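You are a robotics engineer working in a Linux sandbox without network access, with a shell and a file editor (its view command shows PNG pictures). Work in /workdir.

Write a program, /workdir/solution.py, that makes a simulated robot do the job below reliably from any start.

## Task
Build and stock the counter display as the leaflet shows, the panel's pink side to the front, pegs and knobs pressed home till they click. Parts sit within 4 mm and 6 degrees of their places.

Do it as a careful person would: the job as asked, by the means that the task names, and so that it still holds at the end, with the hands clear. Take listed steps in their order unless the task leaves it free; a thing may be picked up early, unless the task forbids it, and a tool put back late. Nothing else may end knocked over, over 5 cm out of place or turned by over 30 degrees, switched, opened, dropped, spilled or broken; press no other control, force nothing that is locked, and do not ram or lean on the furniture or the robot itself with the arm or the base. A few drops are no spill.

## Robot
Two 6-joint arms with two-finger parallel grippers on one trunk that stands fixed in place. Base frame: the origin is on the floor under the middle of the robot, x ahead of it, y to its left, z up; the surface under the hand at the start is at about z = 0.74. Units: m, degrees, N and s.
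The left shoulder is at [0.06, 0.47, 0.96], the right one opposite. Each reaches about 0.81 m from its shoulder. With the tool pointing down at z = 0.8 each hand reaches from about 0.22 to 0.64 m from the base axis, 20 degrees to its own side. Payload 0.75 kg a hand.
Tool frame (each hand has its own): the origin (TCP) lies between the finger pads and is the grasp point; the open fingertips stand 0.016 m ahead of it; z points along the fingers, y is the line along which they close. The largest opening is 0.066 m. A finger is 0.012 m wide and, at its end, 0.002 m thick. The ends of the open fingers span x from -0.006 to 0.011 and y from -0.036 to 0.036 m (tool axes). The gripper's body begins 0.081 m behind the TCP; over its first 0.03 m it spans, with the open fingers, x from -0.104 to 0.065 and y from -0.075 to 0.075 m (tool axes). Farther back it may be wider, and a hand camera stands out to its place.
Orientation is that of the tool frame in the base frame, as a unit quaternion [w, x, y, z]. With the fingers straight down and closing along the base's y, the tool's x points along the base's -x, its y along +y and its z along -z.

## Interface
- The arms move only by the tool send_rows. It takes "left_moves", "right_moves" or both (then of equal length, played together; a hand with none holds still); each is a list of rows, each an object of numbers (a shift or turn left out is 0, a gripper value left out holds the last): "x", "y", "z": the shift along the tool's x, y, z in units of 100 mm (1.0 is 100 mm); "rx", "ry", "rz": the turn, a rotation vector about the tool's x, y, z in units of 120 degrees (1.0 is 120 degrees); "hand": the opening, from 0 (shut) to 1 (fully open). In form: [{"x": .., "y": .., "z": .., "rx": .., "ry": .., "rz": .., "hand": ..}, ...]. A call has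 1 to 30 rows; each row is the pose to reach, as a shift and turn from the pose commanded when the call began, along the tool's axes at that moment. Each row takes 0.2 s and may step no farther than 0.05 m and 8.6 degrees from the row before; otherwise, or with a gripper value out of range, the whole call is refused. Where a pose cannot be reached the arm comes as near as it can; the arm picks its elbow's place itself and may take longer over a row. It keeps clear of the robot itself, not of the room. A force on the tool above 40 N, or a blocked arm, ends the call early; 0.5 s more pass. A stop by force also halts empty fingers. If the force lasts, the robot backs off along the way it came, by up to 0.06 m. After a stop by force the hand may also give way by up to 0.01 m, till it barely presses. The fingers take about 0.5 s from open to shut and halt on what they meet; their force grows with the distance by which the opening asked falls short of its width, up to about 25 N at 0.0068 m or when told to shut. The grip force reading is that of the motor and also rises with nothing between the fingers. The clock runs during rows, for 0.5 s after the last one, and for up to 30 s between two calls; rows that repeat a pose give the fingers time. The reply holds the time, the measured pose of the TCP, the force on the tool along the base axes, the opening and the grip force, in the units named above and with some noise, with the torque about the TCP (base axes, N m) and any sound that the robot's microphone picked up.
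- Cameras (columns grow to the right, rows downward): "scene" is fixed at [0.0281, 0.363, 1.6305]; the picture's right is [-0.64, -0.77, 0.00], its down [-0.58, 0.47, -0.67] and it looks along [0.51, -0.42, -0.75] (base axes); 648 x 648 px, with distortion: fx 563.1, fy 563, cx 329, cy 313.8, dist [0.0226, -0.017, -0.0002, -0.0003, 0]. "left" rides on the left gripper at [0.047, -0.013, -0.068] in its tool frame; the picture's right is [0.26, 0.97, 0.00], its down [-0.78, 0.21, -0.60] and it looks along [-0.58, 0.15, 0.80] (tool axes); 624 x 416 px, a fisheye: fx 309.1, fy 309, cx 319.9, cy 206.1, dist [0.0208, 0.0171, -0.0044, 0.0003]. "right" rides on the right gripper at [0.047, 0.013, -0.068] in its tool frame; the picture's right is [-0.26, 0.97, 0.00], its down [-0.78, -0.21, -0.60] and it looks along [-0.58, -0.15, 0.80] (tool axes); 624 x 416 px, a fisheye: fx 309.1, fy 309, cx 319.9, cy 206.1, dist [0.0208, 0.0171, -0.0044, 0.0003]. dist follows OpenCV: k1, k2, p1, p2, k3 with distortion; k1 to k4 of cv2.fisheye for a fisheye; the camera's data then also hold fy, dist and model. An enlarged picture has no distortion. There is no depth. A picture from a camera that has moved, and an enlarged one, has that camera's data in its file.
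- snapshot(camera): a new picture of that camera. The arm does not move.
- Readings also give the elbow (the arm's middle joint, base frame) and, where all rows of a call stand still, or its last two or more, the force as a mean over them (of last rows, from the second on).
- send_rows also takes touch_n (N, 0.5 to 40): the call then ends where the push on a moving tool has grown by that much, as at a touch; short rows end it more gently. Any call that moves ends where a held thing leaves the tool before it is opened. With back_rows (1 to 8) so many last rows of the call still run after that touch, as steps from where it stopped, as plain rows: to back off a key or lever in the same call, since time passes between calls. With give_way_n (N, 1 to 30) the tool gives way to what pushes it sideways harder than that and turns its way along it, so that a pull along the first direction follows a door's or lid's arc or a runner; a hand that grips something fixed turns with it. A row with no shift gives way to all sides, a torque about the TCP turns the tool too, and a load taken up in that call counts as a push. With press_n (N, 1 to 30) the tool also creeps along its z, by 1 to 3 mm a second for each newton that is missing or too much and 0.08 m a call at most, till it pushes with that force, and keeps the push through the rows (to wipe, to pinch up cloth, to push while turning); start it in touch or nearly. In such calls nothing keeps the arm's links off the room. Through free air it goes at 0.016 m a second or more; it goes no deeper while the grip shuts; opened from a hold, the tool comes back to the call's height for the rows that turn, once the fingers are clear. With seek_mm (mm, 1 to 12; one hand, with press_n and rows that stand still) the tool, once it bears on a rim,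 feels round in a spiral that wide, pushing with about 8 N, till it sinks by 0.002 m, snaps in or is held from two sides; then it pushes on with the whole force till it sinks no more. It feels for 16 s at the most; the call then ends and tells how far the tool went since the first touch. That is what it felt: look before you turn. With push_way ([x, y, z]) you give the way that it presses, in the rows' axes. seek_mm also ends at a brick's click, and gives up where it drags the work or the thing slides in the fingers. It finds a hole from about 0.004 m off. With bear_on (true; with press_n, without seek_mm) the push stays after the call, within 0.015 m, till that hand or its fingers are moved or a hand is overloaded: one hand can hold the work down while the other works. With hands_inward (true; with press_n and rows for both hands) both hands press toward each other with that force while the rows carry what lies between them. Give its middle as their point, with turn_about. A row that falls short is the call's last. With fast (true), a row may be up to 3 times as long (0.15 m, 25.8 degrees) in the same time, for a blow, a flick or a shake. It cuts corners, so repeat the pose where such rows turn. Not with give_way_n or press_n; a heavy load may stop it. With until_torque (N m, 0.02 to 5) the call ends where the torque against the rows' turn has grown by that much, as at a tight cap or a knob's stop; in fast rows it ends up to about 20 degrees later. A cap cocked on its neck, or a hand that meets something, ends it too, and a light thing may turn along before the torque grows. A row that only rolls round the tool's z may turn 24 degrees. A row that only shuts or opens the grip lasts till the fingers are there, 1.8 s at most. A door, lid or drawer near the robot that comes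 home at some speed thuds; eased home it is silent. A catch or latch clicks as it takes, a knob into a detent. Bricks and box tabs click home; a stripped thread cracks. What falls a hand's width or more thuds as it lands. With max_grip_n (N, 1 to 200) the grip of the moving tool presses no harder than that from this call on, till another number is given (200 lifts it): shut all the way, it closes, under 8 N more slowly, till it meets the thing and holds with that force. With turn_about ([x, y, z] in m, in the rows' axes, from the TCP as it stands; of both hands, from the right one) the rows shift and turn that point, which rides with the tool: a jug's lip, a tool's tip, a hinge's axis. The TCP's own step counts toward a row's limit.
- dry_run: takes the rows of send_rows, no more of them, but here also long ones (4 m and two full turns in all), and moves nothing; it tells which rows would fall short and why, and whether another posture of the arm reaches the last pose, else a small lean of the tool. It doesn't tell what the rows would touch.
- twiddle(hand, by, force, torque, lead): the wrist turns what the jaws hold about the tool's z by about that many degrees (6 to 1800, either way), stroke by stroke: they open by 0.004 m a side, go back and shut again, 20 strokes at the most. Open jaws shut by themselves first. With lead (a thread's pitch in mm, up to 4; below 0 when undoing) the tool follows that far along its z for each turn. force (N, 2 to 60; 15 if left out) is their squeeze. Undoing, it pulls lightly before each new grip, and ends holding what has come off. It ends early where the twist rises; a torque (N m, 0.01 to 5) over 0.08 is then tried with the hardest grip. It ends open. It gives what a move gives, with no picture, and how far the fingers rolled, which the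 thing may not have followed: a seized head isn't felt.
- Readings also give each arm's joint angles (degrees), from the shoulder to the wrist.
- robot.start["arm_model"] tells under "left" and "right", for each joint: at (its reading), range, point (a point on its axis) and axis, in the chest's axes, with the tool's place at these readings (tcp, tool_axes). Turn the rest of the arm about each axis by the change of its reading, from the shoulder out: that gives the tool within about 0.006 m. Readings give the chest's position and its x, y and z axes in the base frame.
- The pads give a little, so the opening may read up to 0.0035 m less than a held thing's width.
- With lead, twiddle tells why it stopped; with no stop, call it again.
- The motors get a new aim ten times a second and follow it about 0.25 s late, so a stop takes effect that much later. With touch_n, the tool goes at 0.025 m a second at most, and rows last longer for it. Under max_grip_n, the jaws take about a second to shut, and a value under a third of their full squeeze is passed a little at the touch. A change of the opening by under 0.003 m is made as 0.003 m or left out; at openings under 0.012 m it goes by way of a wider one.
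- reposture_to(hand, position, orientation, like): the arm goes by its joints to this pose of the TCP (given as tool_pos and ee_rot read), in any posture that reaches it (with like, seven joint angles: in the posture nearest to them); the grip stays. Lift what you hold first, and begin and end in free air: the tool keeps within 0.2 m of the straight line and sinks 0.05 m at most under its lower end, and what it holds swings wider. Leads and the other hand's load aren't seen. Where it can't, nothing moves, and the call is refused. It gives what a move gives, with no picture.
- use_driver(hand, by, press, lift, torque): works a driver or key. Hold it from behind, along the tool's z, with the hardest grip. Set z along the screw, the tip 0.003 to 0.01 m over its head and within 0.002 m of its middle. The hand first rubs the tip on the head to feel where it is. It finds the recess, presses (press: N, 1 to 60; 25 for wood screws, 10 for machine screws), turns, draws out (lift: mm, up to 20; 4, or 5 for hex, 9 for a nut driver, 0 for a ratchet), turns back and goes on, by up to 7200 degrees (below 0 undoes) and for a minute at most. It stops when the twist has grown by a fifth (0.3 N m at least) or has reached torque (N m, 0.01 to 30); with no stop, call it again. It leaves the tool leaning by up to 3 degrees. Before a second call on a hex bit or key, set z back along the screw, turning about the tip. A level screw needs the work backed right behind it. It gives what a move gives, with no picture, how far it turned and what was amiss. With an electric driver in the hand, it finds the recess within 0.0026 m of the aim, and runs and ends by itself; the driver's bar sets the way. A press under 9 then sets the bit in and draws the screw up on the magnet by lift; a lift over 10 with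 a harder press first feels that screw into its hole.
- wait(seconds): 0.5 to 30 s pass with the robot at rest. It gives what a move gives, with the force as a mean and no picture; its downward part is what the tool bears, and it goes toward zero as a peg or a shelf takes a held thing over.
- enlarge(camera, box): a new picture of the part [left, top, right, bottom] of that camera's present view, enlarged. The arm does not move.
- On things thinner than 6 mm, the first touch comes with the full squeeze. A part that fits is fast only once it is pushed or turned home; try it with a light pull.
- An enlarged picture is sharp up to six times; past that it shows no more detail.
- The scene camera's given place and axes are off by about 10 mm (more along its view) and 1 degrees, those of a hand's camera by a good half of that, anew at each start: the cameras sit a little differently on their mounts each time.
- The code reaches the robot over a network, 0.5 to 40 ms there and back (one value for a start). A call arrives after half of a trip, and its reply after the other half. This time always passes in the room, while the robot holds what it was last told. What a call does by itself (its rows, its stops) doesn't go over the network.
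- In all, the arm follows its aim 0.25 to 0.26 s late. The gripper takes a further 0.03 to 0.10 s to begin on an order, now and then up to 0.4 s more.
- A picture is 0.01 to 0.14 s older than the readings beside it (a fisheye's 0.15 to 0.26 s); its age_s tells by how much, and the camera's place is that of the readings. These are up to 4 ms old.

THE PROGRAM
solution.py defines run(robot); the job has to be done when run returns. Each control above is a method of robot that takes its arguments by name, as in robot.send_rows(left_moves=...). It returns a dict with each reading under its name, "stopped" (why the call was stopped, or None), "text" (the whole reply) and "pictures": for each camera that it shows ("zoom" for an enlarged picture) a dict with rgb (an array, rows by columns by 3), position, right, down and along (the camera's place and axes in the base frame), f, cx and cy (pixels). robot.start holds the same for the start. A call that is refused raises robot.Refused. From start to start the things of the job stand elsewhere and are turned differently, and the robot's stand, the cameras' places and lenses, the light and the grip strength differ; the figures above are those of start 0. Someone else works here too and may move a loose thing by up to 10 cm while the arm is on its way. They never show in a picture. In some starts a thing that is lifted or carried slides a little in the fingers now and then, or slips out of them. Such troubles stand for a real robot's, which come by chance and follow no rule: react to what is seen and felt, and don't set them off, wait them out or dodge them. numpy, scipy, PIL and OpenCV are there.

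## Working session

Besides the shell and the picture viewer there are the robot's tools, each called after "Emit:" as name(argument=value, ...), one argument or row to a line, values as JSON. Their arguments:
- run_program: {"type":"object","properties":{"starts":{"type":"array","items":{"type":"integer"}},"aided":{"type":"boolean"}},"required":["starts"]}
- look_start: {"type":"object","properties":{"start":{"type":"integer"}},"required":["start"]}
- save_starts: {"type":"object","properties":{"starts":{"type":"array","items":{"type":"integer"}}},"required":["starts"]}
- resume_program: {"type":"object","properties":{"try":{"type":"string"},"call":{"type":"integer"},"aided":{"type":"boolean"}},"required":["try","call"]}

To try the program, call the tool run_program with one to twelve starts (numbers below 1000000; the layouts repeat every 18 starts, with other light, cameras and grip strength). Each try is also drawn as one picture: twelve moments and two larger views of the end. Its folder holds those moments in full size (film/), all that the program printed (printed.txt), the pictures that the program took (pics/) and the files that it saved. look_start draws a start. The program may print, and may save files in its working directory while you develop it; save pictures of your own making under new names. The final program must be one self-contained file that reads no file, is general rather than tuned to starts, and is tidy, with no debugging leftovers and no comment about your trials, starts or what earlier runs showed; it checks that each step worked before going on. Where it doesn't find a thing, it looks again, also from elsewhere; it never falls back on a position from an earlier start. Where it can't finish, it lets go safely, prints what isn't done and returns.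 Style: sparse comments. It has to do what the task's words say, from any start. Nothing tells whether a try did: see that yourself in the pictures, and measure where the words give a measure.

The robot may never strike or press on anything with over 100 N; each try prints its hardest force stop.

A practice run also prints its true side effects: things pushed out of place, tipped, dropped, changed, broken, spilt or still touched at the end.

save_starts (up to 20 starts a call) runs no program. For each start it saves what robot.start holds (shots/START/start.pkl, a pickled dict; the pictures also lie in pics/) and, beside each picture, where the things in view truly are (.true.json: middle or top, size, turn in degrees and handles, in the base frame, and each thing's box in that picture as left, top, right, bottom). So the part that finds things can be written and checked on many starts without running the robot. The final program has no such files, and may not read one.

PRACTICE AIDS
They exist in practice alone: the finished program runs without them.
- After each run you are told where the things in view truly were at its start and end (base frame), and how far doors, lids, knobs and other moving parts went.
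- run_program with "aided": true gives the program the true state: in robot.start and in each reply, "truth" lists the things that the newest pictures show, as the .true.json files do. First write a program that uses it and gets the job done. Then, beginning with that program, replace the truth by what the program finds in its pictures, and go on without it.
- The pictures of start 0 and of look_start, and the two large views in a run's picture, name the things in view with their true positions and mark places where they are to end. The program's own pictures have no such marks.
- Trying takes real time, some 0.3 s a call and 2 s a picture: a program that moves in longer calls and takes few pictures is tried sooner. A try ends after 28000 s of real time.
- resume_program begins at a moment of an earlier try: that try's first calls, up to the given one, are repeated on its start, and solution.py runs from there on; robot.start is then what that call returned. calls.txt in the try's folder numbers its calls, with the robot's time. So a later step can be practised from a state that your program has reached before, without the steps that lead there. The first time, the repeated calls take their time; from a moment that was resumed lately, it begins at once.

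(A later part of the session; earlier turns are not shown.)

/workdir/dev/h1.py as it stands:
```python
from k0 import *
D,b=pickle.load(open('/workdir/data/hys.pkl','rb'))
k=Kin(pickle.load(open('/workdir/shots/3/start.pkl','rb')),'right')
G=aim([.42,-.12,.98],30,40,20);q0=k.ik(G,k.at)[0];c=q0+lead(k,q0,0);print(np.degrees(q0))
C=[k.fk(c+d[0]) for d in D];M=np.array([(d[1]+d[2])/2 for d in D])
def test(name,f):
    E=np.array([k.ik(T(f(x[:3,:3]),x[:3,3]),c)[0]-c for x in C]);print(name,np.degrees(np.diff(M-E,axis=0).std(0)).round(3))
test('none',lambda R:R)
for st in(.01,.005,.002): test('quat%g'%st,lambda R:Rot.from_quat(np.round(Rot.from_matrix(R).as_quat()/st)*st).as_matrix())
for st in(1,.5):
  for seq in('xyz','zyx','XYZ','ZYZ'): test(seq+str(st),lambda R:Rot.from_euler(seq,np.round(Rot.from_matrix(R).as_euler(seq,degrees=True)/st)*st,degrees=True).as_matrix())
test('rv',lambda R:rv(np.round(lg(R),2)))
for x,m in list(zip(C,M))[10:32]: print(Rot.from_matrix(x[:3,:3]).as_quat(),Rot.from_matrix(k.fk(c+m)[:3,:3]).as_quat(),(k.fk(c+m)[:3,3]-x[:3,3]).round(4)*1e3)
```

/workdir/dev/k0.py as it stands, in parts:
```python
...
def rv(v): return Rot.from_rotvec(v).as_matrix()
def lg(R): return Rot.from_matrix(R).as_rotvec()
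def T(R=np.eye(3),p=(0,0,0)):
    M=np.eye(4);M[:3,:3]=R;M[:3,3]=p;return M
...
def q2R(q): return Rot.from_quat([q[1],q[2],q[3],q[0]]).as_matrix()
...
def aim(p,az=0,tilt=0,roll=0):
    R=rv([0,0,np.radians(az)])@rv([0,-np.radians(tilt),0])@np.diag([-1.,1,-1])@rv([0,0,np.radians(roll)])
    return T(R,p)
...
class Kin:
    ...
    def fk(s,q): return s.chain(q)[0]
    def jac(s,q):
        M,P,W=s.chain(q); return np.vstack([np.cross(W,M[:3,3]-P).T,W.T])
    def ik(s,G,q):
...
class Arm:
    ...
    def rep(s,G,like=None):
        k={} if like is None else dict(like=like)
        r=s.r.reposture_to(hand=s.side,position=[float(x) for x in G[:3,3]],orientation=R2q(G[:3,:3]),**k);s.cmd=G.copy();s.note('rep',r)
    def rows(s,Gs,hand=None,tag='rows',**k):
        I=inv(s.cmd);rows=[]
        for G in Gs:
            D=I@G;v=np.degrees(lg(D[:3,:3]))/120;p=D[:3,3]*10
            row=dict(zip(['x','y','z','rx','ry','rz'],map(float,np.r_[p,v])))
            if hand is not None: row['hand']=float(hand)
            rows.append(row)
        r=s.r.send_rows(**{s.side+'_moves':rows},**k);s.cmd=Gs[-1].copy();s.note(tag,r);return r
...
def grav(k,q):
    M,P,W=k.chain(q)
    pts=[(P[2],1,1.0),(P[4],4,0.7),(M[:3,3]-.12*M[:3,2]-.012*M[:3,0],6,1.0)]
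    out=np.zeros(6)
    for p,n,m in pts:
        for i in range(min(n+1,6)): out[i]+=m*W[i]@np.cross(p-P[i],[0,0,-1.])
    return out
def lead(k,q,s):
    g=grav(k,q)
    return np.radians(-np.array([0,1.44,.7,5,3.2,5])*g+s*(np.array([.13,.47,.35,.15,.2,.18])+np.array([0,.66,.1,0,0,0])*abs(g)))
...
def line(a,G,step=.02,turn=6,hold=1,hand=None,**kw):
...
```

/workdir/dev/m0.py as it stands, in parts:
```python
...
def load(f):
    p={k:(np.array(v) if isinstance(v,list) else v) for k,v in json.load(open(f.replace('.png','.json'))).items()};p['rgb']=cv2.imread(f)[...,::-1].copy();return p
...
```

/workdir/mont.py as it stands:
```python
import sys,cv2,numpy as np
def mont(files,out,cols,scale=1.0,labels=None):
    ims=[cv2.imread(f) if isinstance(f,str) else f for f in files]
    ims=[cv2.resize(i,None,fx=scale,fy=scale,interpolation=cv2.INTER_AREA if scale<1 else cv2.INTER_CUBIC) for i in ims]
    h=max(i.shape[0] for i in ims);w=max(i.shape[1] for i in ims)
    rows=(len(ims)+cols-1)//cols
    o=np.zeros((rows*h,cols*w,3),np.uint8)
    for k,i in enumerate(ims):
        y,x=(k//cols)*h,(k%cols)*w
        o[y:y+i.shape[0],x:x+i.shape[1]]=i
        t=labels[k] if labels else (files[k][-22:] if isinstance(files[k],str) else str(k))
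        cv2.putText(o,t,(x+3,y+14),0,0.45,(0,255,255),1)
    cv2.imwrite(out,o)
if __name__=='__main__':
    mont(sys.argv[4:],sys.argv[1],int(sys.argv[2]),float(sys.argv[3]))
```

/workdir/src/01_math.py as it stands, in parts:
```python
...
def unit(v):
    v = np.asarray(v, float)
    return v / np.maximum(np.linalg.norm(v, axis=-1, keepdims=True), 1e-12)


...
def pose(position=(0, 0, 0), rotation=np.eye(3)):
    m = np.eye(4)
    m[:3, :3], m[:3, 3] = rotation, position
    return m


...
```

```bash
cd /workdir/dev; sed -i '/^for st in(.01/,$d' h1.py; cat >> h1.py <<'E'
def svd(R):
    u,_,v=np.linalg.svd(R);return u@v
def gs(R,a,b):
    u=unit(R[:,a]);v=unit(R[:,b]-u*(u@R[:,b]));O=np.zeros((3,3));O[:,a]=u;O[:,b]=v;c=3-a-b;O[:,c]=np.cross(O[:,(c+1)%3],O[:,(c+2)%3]);return O
for st in(.01,.02,.005):
    r=lambda R:np.round(R/st)*st
    test('svd%g'%st,lambda R:svd(r(R)))
    if st==.01:
      for a in range(3):
        for b in range(3):
            if a!=b: test(f'gs{a}{b}',lambda R:gs(r(R),a,b))
E=np.array([d[0] for d in D]);r=np.degrees(M-E)
for j in (3,4,5): print(r[:,j].round(2))
print(np.array([lg(x[:3,:3].T@k.fk(c+m)[:3,:3]) for x,m in zip(C,M)])[10:50].T.round(4)*57.3)
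E
python3 h1.py
```

```text
[ 48.946    8.2552 104.3366 -23.7036  31.1955  55.2807]
none [0.061 0.13  0.081 0.314 0.172 0.318]
svd0.01 [0.095 0.139 0.172 0.43  0.296 0.474]
gs01 [0.117 0.139 0.206 0.652 0.326 0.602]
gs02 [0.126 0.151 0.215 0.643 0.364 0.609]
gs10 [0.117 0.139 0.206 0.652 0.326 0.746]
gs12 [0.107 0.138 0.208 0.541 0.336 0.631]
gs20 [0.11  0.152 0.226 0.491 0.39  0.538]
gs21 [0.11  0.152 0.226 0.491 0.389 0.593]
svd0.02 [0.151 0.152 0.224 0.907 0.41  0.848]
svd0.005 [0.069 0.137 0.136 0.328 0.237 0.355]
[-0.29  0.31 -0.35 -0.26 -0.61  0.08  0.43  0.1   0.02 -0.01  0.24  0.12  0.08  0.23  0.25  0.43 -0.29 -0.23 -0.21  0.2   0.01 -0.22 -0.19  0.42  0.16  0.12  0.22 -0.47
 -0.24  0.32  0.13  0.02 -0.2  -0.29 -0.05 -0.03 -0.5  -0.22  0.12  0.24  0.07 -0.09 -0.22 -0.39  0.15  0.01 -0.11 -0.37 -0.35 -0.57 -0.18  0.21 -0.16 -0.01  0.2   0.13
  0.17  0.33 -0.16  0.01]
[-0.22 -0.25 -0.26 -0.39 -0.34 -0.27 -0.16 -0.34 -0.21  0.    0.08  0.15 -0.15 -0.14  0.02  0.16  0.37  0.38  0.03  0.29  0.27  0.3   0.4   0.39  0.12 -0.02  0.04  0.21
  0.37  0.05 -0.19  0.2   0.1   0.   -0.14 -0.22 -0.17 -0.19 -0.27  0.07 -0.12 -0.11  0.18  0.07  0.01  0.01 -0.13 -0.09 -0.21 -0.25  0.27  0.16  0.23  0.33  0.37  0.24
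  0.14  0.2   0.18 -0.1 ]
[-0.07 -0.44  0.38  0.4   0.53  0.07 -0.38 -0.25 -0.25 -0.33 -0.13 -0.07 -0.03 -0.25 -0.27 -0.31  0.41  0.44  0.1  -0.25  0.05  0.28  0.31 -0.06 -0.27 -0.11 -0.1   0.46
  0.41 -0.37 -0.42 -0.07  0.29  0.23  0.31  0.12  0.58  0.38 -0.18 -0.44 -0.22  0.05  0.19  0.14 -0.1  -0.03 -0.1   0.24  0.    0.3   0.22 -0.37  0.03  0.07  0.01  0.18
 -0.14 -0.2   0.4  -0.  ]
[[-0.4871 -0.2922 -0.4584 -0.3724 -0.1604 -0.0344  0.3954  0.4871  0.275   0.4584  0.5615  0.5558  0.6933  0.6017  0.573   0.4068  0.51    0.8137  0.8251  0.4527
   0.1719  0.4469  0.298   0.1375 -0.0917 -0.2292 -0.2521 -0.3896 -0.5615 -0.4126 -0.5501 -0.5673 -0.3839 -0.5673 -0.7678 -0.6647 -0.8423 -0.7907 -0.8194 -0.7793]
 [-0.5902 -0.4126 -0.424  -0.1604  0.0859  0.3782  0.3323  0.5329  0.4126  0.8194  0.8652  0.6475  0.8595  1.146   1.0199  0.8996  1.083   0.9225  1.0944  1.0028
   0.5214  0.4871  0.1662 -0.1604 -0.2407 -0.4527 -0.6991 -0.7449 -0.6761 -0.6017 -0.8595 -0.9512 -0.9053 -1.1804 -1.0142 -1.0142 -1.2778 -1.2778 -1.295  -1.3809]
 [ 0.3209  0.1948  0.1089 -0.0688 -0.1261 -0.0802 -0.0516 -0.0458 -0.3438 -0.3323 -0.2521 -0.1891 -0.1948  0.0344 -0.4183 -0.3094 -0.2349 -0.3151 -0.1891 -0.3323
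  -0.4584 -0.1031  0.0974  0.0573  0.3839  0.2922  0.2693  0.3896  0.1432  0.0573  0.1719  0.2808  0.275   0.0974  0.3438  0.3094  0.1719  0.1662 -0.0172  0.0802]]
```

```bash
cd /workdir/dev; sed -i '/^def svd/,$d' h1.py; cat >> h1.py <<'E'
import itertools
res=[]
def test(name,f):
    E=np.array([k.ik(T(f(x[:3,:3]),x[:3,3]),c)[0]-c for x in C]);res.append((np.degrees(np.diff(M-E,axis=0).std(0))[3:].mean().round(3),name))
for st in(.01,np.radians(.5),np.radians(.6),np.radians(.25)):
  for seq in('xyz','zyx','yxz','zxy','xzy','yzx','zyz','zxz'): test(seq+str(st),lambda R:Rot.from_euler(seq,np.round(Rot.from_matrix(R).as_euler(seq)/st)*st).as_matrix())
print(sorted(res)[:4])
E
python3 h1.py; cd ..; cat > solution.py <<'E'
import sys; sys.path.insert(0,'/workdir/dev')
from k0 import *
def run(robot):
    log=[];R=Arm(robot,'right',log)
    G=aim([.42,-.12,.98],30,40,20);R.rep(G);line(R,G);C=R.cmd.copy();D=[]
    def do(tag,M): R.rows([M]*2);D.append((tag,M,R.pose,R.q));print(tag,np.degrees(R.q).round(1),((R.pose[:3,3]-C[:3,3])*1e3).round(1),np.degrees(lg(C[:3,:3].T@R.pose[:3,:3])).round(2))
    for i in range(6): do('same',C)
    for i in range(12): do('y',T(p=(0,.0004*(i+1),0))@C)
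    C=R.cmd.copy()
    for i in range(16): do('rz',C@T(rv([0,0,np.radians(.1*(i+1))])))
E
```

```text
[ 48.946    8.2552 104.3366 -23.7036  31.1955  55.2807]
none [0.061 0.13  0.081 0.314 0.172 0.318]
[(np.float64(0.323), 'zxz0.004363323129985824'), (np.float64(0.323), 'zyz0.004363323129985824'), (np.float64(0.332), 'zyx0.004363323129985824'), (np.float64(0.333), 'yzx0.004363323129985824')]
```

Emit:
run_program(
  starts=[3],
)

```text
start 3: the program ran to its end; ended at 34 s after 36 calls; force stops 0; side effects: none; picture: runs/012_start3/film.png
truly, at the start (base frame, m): display base middle [0.566, -0.106, 0.757], turned -87.0 degrees; grooved post middle [0.555, 0.28, 0.854], turned -180.0 degrees; grooved post middle [0.555, 0.21, 0.854], turned -180.0 degrees; pink peg panel middle [0.746, 0.2, 0.81], turned -90.0 degrees; header sign middle [0.695, 0.2, 0.769], turned -90.0 degrees; red hair tie card middle [0.625, -0.442, 0.784], turned -90.0 degrees; yellow hair tie card middle [0.565, -0.358, 0.784], turned -90.0 degrees; blue hair tie card middle [0.625, -0.358, 0.784], turned -90.0 degrees; purple hair tie card middle [0.565, -0.442, 0.784], turned -90.0 degrees; black elastics tub middle [0.41, -0.153, 0.761], turned 78.0 degrees; orange elastics tub middle [0.589, 0.129, 0.761], turned -105.0 degrees; green elastics tub middle [0.328, -0.154, 0.761], turned -139.0 degrees; pink post knob middle [0.46, 0.248, 0.76], turned -90.0 degrees; pink post knob middle [0.361, 0.002, 0.752], turned 44.0 degrees; display peg middle [0.466, -0.331, 0.761], turned -90.0 degrees; display peg middle [0.466, -0.377, 0.761], turned -90.0 degrees
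truly, at the end (base frame, m): display base middle [0.566, -0.106, 0.757], turned -87.0 degrees; grooved post middle [0.555, 0.28, 0.854], turned -180.0 degrees; grooved post middle [0.555, 0.21, 0.854], turned -180.0 degrees; pink peg panel middle [0.746, 0.2, 0.81], turned -90.0 degrees; header sign middle [0.695, 0.2, 0.769], turned -90.0 degrees; red hair tie card middle [0.625, -0.442, 0.784], turned -90.0 degrees; yellow hair tie card middle [0.565, -0.358, 0.784], turned -90.0 degrees; blue hair tie card middle [0.625, -0.358, 0.784], turned -90.0 degrees; purple hair tie card middle [0.565, -0.442, 0.784], turned -90.0 degrees; black elastics tub middle [0.41, -0.153, 0.761], turned 78.0 degrees; orange elastics tub middle [0.589, 0.129, 0.761], turned -105.0 degrees; green elastics tub middle [0.328, -0.154, 0.761], turned -139.0 degrees; pink post knob middle [0.46, 0.248, 0.76], turned -90.0 degrees; pink post knob middle [0.361, 0.002, 0.752], turned 44.0 degrees; display peg middle [0.466, -0.331, 0.761], turned -90.0 degrees; display peg middle [0.466, -0.377, 0.761], turned -90.0 degrees
0.7 -20.2] [ 1.76  1.99 -0.12]
same [ 49.1   8.3 104.4 -23.9  31.4  55.7] [  0.7  -0.7 -20. ] [ 1.76  1.99 -0.12]
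same [ 49.1   8.3 104.4 -23.9  31.4  55.7] [  0.6  -0.7 -19.9] [ 1.75  1.85 -0.15]
same [ 49.1   8.3 104.4 -23.9  31.4  55.7] [  0.6  -0.7 -19.7] [ 1.75  1.85 -0.15]
y [ 49.1   8.2 104.4 -23.9  31.4  55.7] [  0.5  -0.7 -19.6] [ 1.75  1.85 -0.15]
y [ 49.1   8.2 104.4 -23.9  31.4  55.7] [  0.3  -0.7 -19.3] [ 1.75  1.85 -0.15]
y [ 49.1   8.2 104.4 -23.9  31.4  55.7] [  0.3  -0.6 -19.1] [ 1.65  1.84 -0.11]
y [ 49.1   8.2 104.4 -23.9  31.4  55.7] [  0.3  -0.5 -18.8] [ 1.65  1.84 -0.11]
y [ 49.3   8.2 104.3 -24.   31.4  55.8] [ -0.4   0.6 -18.5] [ 1.61  1.86 -0.22]
y [ 49.3   8.1 104.3 -23.7  31.4  55.3] [ -0.9   1.  -18.4] [ 1.42  1.99 -0.38]
y [ 49.3   8.1 104.3 -23.7  31.4  55.3] [ -0.9   1.1 -18.1] [ 1.43  1.88 -0.39]
y [ 49.3   8.1 104.3 -23.7  31.4  55.3] [ -1.1   0.9 -17.9] [ 1.43  1.88 -0.39]
y [ 49.3   8.1 104.3 -23.7  31.4  55.3] [ -1.1   1.  -17.7] [ 1.32  1.87 -0.36]
y [ 49.4   8.1 104.2 -23.7  31.4  55.3] [ -1.3   1.6 -17.3] [ 1.29  1.89 -0.46]
y [ 49.5   8.1 104.2 -23.7  31.4  55.4] [ -1.5   2.3 -17. ] [ 1.17  1.74 -0.45]
y [ 49.5   8.1 104.2 -23.7  31.4  55.4] [ -1.4   2.4 -16.6] [ 1.17  1.74 -0.45]
rz [ 49.5   8.1 104.1 -24.1  31.4  55.8] [ -1.   -2.5 -16.2] [ 1.32  1.62 -0.4 ]
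rz [ 49.5   8.  104.1 -24.1  31.4  55.8] [ -1.   -2.4 -16. ] [ 1.22  1.62 -0.37]
rz [ 49.5   8.  104.1 -24.1  31.4  55.8] [ -1.   -2.3 -15.8] [ 1.22  1.62 -0.37]
rz [ 49.5   8.  104.1 -24.1  31.4  55.8] [ -1.   -2.2 -15.7] [ 1.22  1.62 -0.37]
rz [ 49.5   8.  104.1 -23.2  31.4  55.5] [ -2.4  -1.4 -16. ] [0.88 1.99 0.18]
rz [ 49.5   8.  104.1 -23.2  31.4  55.5] [ -2.3  -1.3 -15.7] [0.88 1.84 0.16]
rz [ 49.5   8.  104.  -24.2  31.4  57. ] [ -0.8  -2.  -14.8] [1.13 1.41 0.74]
rz [ 49.6   8.  104.  -24.2  31.4  57. ] [ -0.8  -2.  -14.7] [1.13 1.41 0.74]
rz [ 49.6   8.  104.  -24.3  31.4  57. ] [ -0.9  -1.9 -14.6] [1.13 1.31 0.72]
rz [ 49.6   8.  104.  -24.3  31.4  57. ] [ -0.9  -1.8 -14.5] [1.13 1.31 0.72]
rz [ 49.6   8.  104.  -24.3  31.4  57. ] [ -0.9  -1.8 -14.4] [1.13 1.31 0.72]
rz [ 49.6   7.9 104.  -24.3  31.4  57. ] [ -1.   -1.6 -14.3] [1.03 1.3  0.76]
rz [ 49.6   7.9 104.  -24.2  31.4  57. ] [ -1.   -1.5 -14.2] [1.03 1.3  0.76]
rz [ 49.6   7.9 104.  -24.3  31.4  57. ] [ -1.   -1.5 -14.1] [1.03 1.3  0.76]
rz [ 49.6   7.9 104.  -24.2  31.4  57. ] [ -1.   -1.5 -14. ] [1.03 1.3  0.76]
rz [ 49.6   7.9 104.  -24.2  31.4  57. ] [ -1.   -1.5 -14. ] [1.17 1.29 0.83]
```

```bash
cd /workdir; cat > solution.py <<'E'
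import sys; sys.path.insert(0,'/workdir/dev')
from k0 import *
def run(robot):
    log=[];R=Arm(robot,'right',log)
    G=aim([.42,-.12,.98],30,20,20);R.rep(G);line(R,G);q=R.k.ik(G,R.q)[0];c=q+lead(R.k,q,0);D=[]
    for j in (5,4,3,0):
        for i in range(45):
            c=c.copy();c[j]+=np.radians(.1 if j else .04);R.rows([R.k.fk(c)]*2);D.append((j,c,R.cmd,R.pose,R.q,R.k.ik(R.pose,R.q)[0]))
    pickle.dump(D,open('/workdir/data/hys2.pkl','wb'))
E
```

```text
(no output)
```

Emit:
run_program(
  starts=[3],
)

```text
start 3: the program ran to its end; ended at 167 s after 182 calls; force stops 0; side effects: none; picture: runs/013_start3/film.png
truly, at the start (base frame, m): display base middle [0.566, -0.106, 0.757], turned -87.0 degrees; grooved post middle [0.555, 0.28, 0.854], turned -180.0 degrees; grooved post middle [0.555, 0.21, 0.854], turned -180.0 degrees; pink peg panel middle [0.746, 0.2, 0.81], turned -90.0 degrees; header sign middle [0.695, 0.2, 0.769], turned -90.0 degrees; red hair tie card middle [0.625, -0.442, 0.784], turned -90.0 degrees; yellow hair tie card middle [0.565, -0.358, 0.784], turned -90.0 degrees; blue hair tie card middle [0.625, -0.358, 0.784], turned -90.0 degrees; purple hair tie card middle [0.565, -0.442, 0.784], turned -90.0 degrees; black elastics tub middle [0.41, -0.153, 0.761], turned 78.0 degrees; orange elastics tub middle [0.589, 0.129, 0.761], turned -105.0 degrees; green elastics tub middle [0.328, -0.154, 0.761], turned -139.0 degrees; pink post knob middle [0.46, 0.248, 0.76], turned -90.0 degrees; pink post knob middle [0.361, 0.002, 0.752], turned 44.0 degrees; display peg middle [0.466, -0.331, 0.761], turned -90.0 degrees; display peg middle [0.466, -0.377, 0.761], turned -90.0 degrees
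truly, at the end (base frame, m): display base middle [0.566, -0.106, 0.757], turned -87.0 degrees; grooved post middle [0.555, 0.28, 0.854], turned -180.0 degrees; grooved post middle [0.555, 0.21, 0.854], turned -180.0 degrees; pink peg panel middle [0.746, 0.2, 0.81], turned -90.0 degrees; header sign middle [0.695, 0.2, 0.769], turned -90.0 degrees; red hair tie card middle [0.625, -0.442, 0.784], turned -90.0 degrees; yellow hair tie card middle [0.565, -0.358, 0.784], turned -90.0 degrees; blue hair tie card middle [0.625, -0.358, 0.784], turned -90.0 degrees; purple hair tie card middle [0.565, -0.442, 0.784], turned -90.0 degrees; black elastics tub middle [0.41, -0.153, 0.761], turned 78.0 degrees; orange elastics tub middle [0.589, 0.129, 0.761], turned -105.0 degrees; green elastics tub middle [0.328, -0.154, 0.761], turned -139.0 degrees; pink post knob middle [0.46, 0.248, 0.76], turned -90.0 degrees; pink post knob middle [0.361, 0.002, 0.752], turned 44.0 degrees; display peg middle [0.466, -0.331, 0.761], turned -90.0 degrees; display peg middle [0.466, -0.377, 0.761], turned -90.0 degrees
```

```bash
cd /workdir/dev; python3 -c "
from lib import *
D=pickle.load(open('/workdir/data/hys2.pkl','rb'));print(D[0][1]/DEG)
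im=np.full((720,1500,3),255,np.uint8)
for j in range(6):
    e=np.array([(d[4][j]+d[5][j])/2-d[1][j] for d in D])/DEG;y0=60+120*j
    cv2.line(im,(0,y0),(1500,y0),(200,200,200));cv2.line(im,(0,y0-50),(20,y0-50),0)
    cv2.polylines(im,[np.c_[20+8*np.arange(len(e)),y0-100*(e-e.mean())].astype(np.int32)],False,(0,0,255));cv2.putText(im,'J%d'%(j+1),(0,y0),0,.5,0)
for k in range(5): cv2.line(im,(20+360*k,0),(20+360*k,720),0)
cv2.imwrite('/workdir/v/a.png',im)"
```

```text
[46.3832 15.2953 85.0716 -6.5094 58.7681 38.8338]
```

View /workdir/v/a.png

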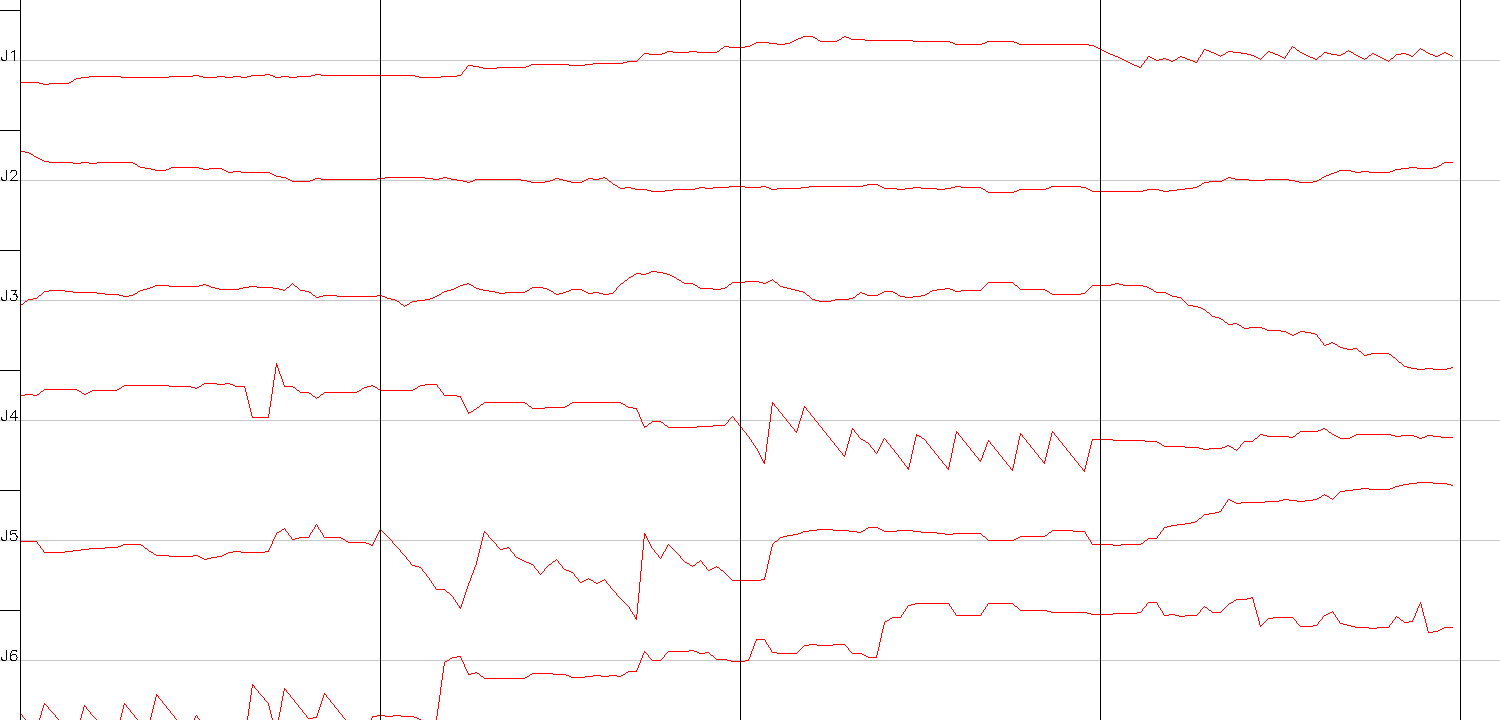

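```bash
cd /workdir/dev; cat > h2.py <<'E'
from k0 import *
import glob
for f in sorted(glob.glob('/workdir/data/ctl_*.pkl')):
  d=pickle.load(open(f,'rb'));log=d if isinstance(d,list) else [x for x in d if isinstance(x,list)][0]
  for side in('left','right'):
    k=Kin(pickle.load(open('/workdir/shots/3/start.pkl','rb')),side);E=[];Tq=[];G=[]
    for e in log:
        if not isinstance(e,dict) or e['side']!=side: continue
        r=e['r'];q=k.ik(T(q2R(r[side+'_ee_rot']),r[side+'_tool_pos']),np.radians(r[side+'_joint angles'])[J])[0];qc=k.ik(e['cmd'],q)[0]
        E.append(qc-q);Tq.append(k.jac(q).T@np.r_[r.get(side+'_mean force',r[side+'_wrist_force']),r[side+'_torque']]);G.append(grav(k,q))
    if len(E)<10: continue
    E,Tq,G=map(np.array,(E,Tq,G));print(f,side,len(E))
    for j in range(6):
        A=np.c_[E[:,j],G[:,j]];x=np.linalg.lstsq(A,Tq[:,j],rcond=None)[0];print('  J',j+1,x.round(1),'res',(Tq[:,j]-A@x).std().round(2),'tq sd',Tq[:,j].std().round(2))
E
python3 h2.py
```

```text
/workdir/data/ctl_10113.pkl left 62
  J 1 [-40.2   0. ] res 0.6 tq sd 0.61
  J 2 [-45.2  -0.4] res 1.47 tq sd 1.61
  J 3 [-361.2   -4. ] res 1.77 tq sd 3.16
  J 4 [-3.5  2.3] res 0.29 tq sd 0.29
  J 5 [3.2 0. ] res 2.02 tq sd 2.02
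  J 6 [-2.1  0.6] res 0.06 tq sd 0.06
/workdir/data/ctl_10113.pkl right 62
  J 1 [-95.3   0. ] res 0.87 tq sd 0.91
  J 2 [-35.3  -0.2] res 1.75 tq sd 1.87
  J 3 [-414.3   -4.7] res 1.88 tq sd 4.16
  J 4 [-19.   -1.2] res 0.35 tq sd 0.36
  J 5 [-11.5   3. ] res 2.6 tq sd 2.6
  J 6 [-2.5  2.1] res 0.06 tq sd 0.06
/workdir/data/ctl_10281.pkl left 62
  J 1 [-36.6   0. ] res 0.7 tq sd 0.71
  J 2 [-39.4  -0.6] res 1.96 tq sd 2.06
  J 3 [-389.8   -5. ] res 2.0 tq sd 3.89
  J 4 [ 0.2 -1.6] res 0.32 tq sd 0.32
  J 5 [75.6 -7.9] res 2.38 tq sd 2.41
  J 6 [-0.5 -1.4] res 0.06 tq sd 0.06
/workdir/data/ctl_10281.pkl right 62
  J 1 [-43.9   0. ] res 0.73 tq sd 0.74
  J 2 [-44.2  -0.4] res 2.01 tq sd 2.15
  J 3 [-459.7   -5.8] res 1.9 tq sd 4.34
  J 4 [-0.6 -1.8] res 0.37 tq sd 0.37
  J 5 [-6.4  0.3] res 2.53 tq sd 2.53
  J 6 [-3.3 -2.8] res 0.05 tq sd 0.05
```

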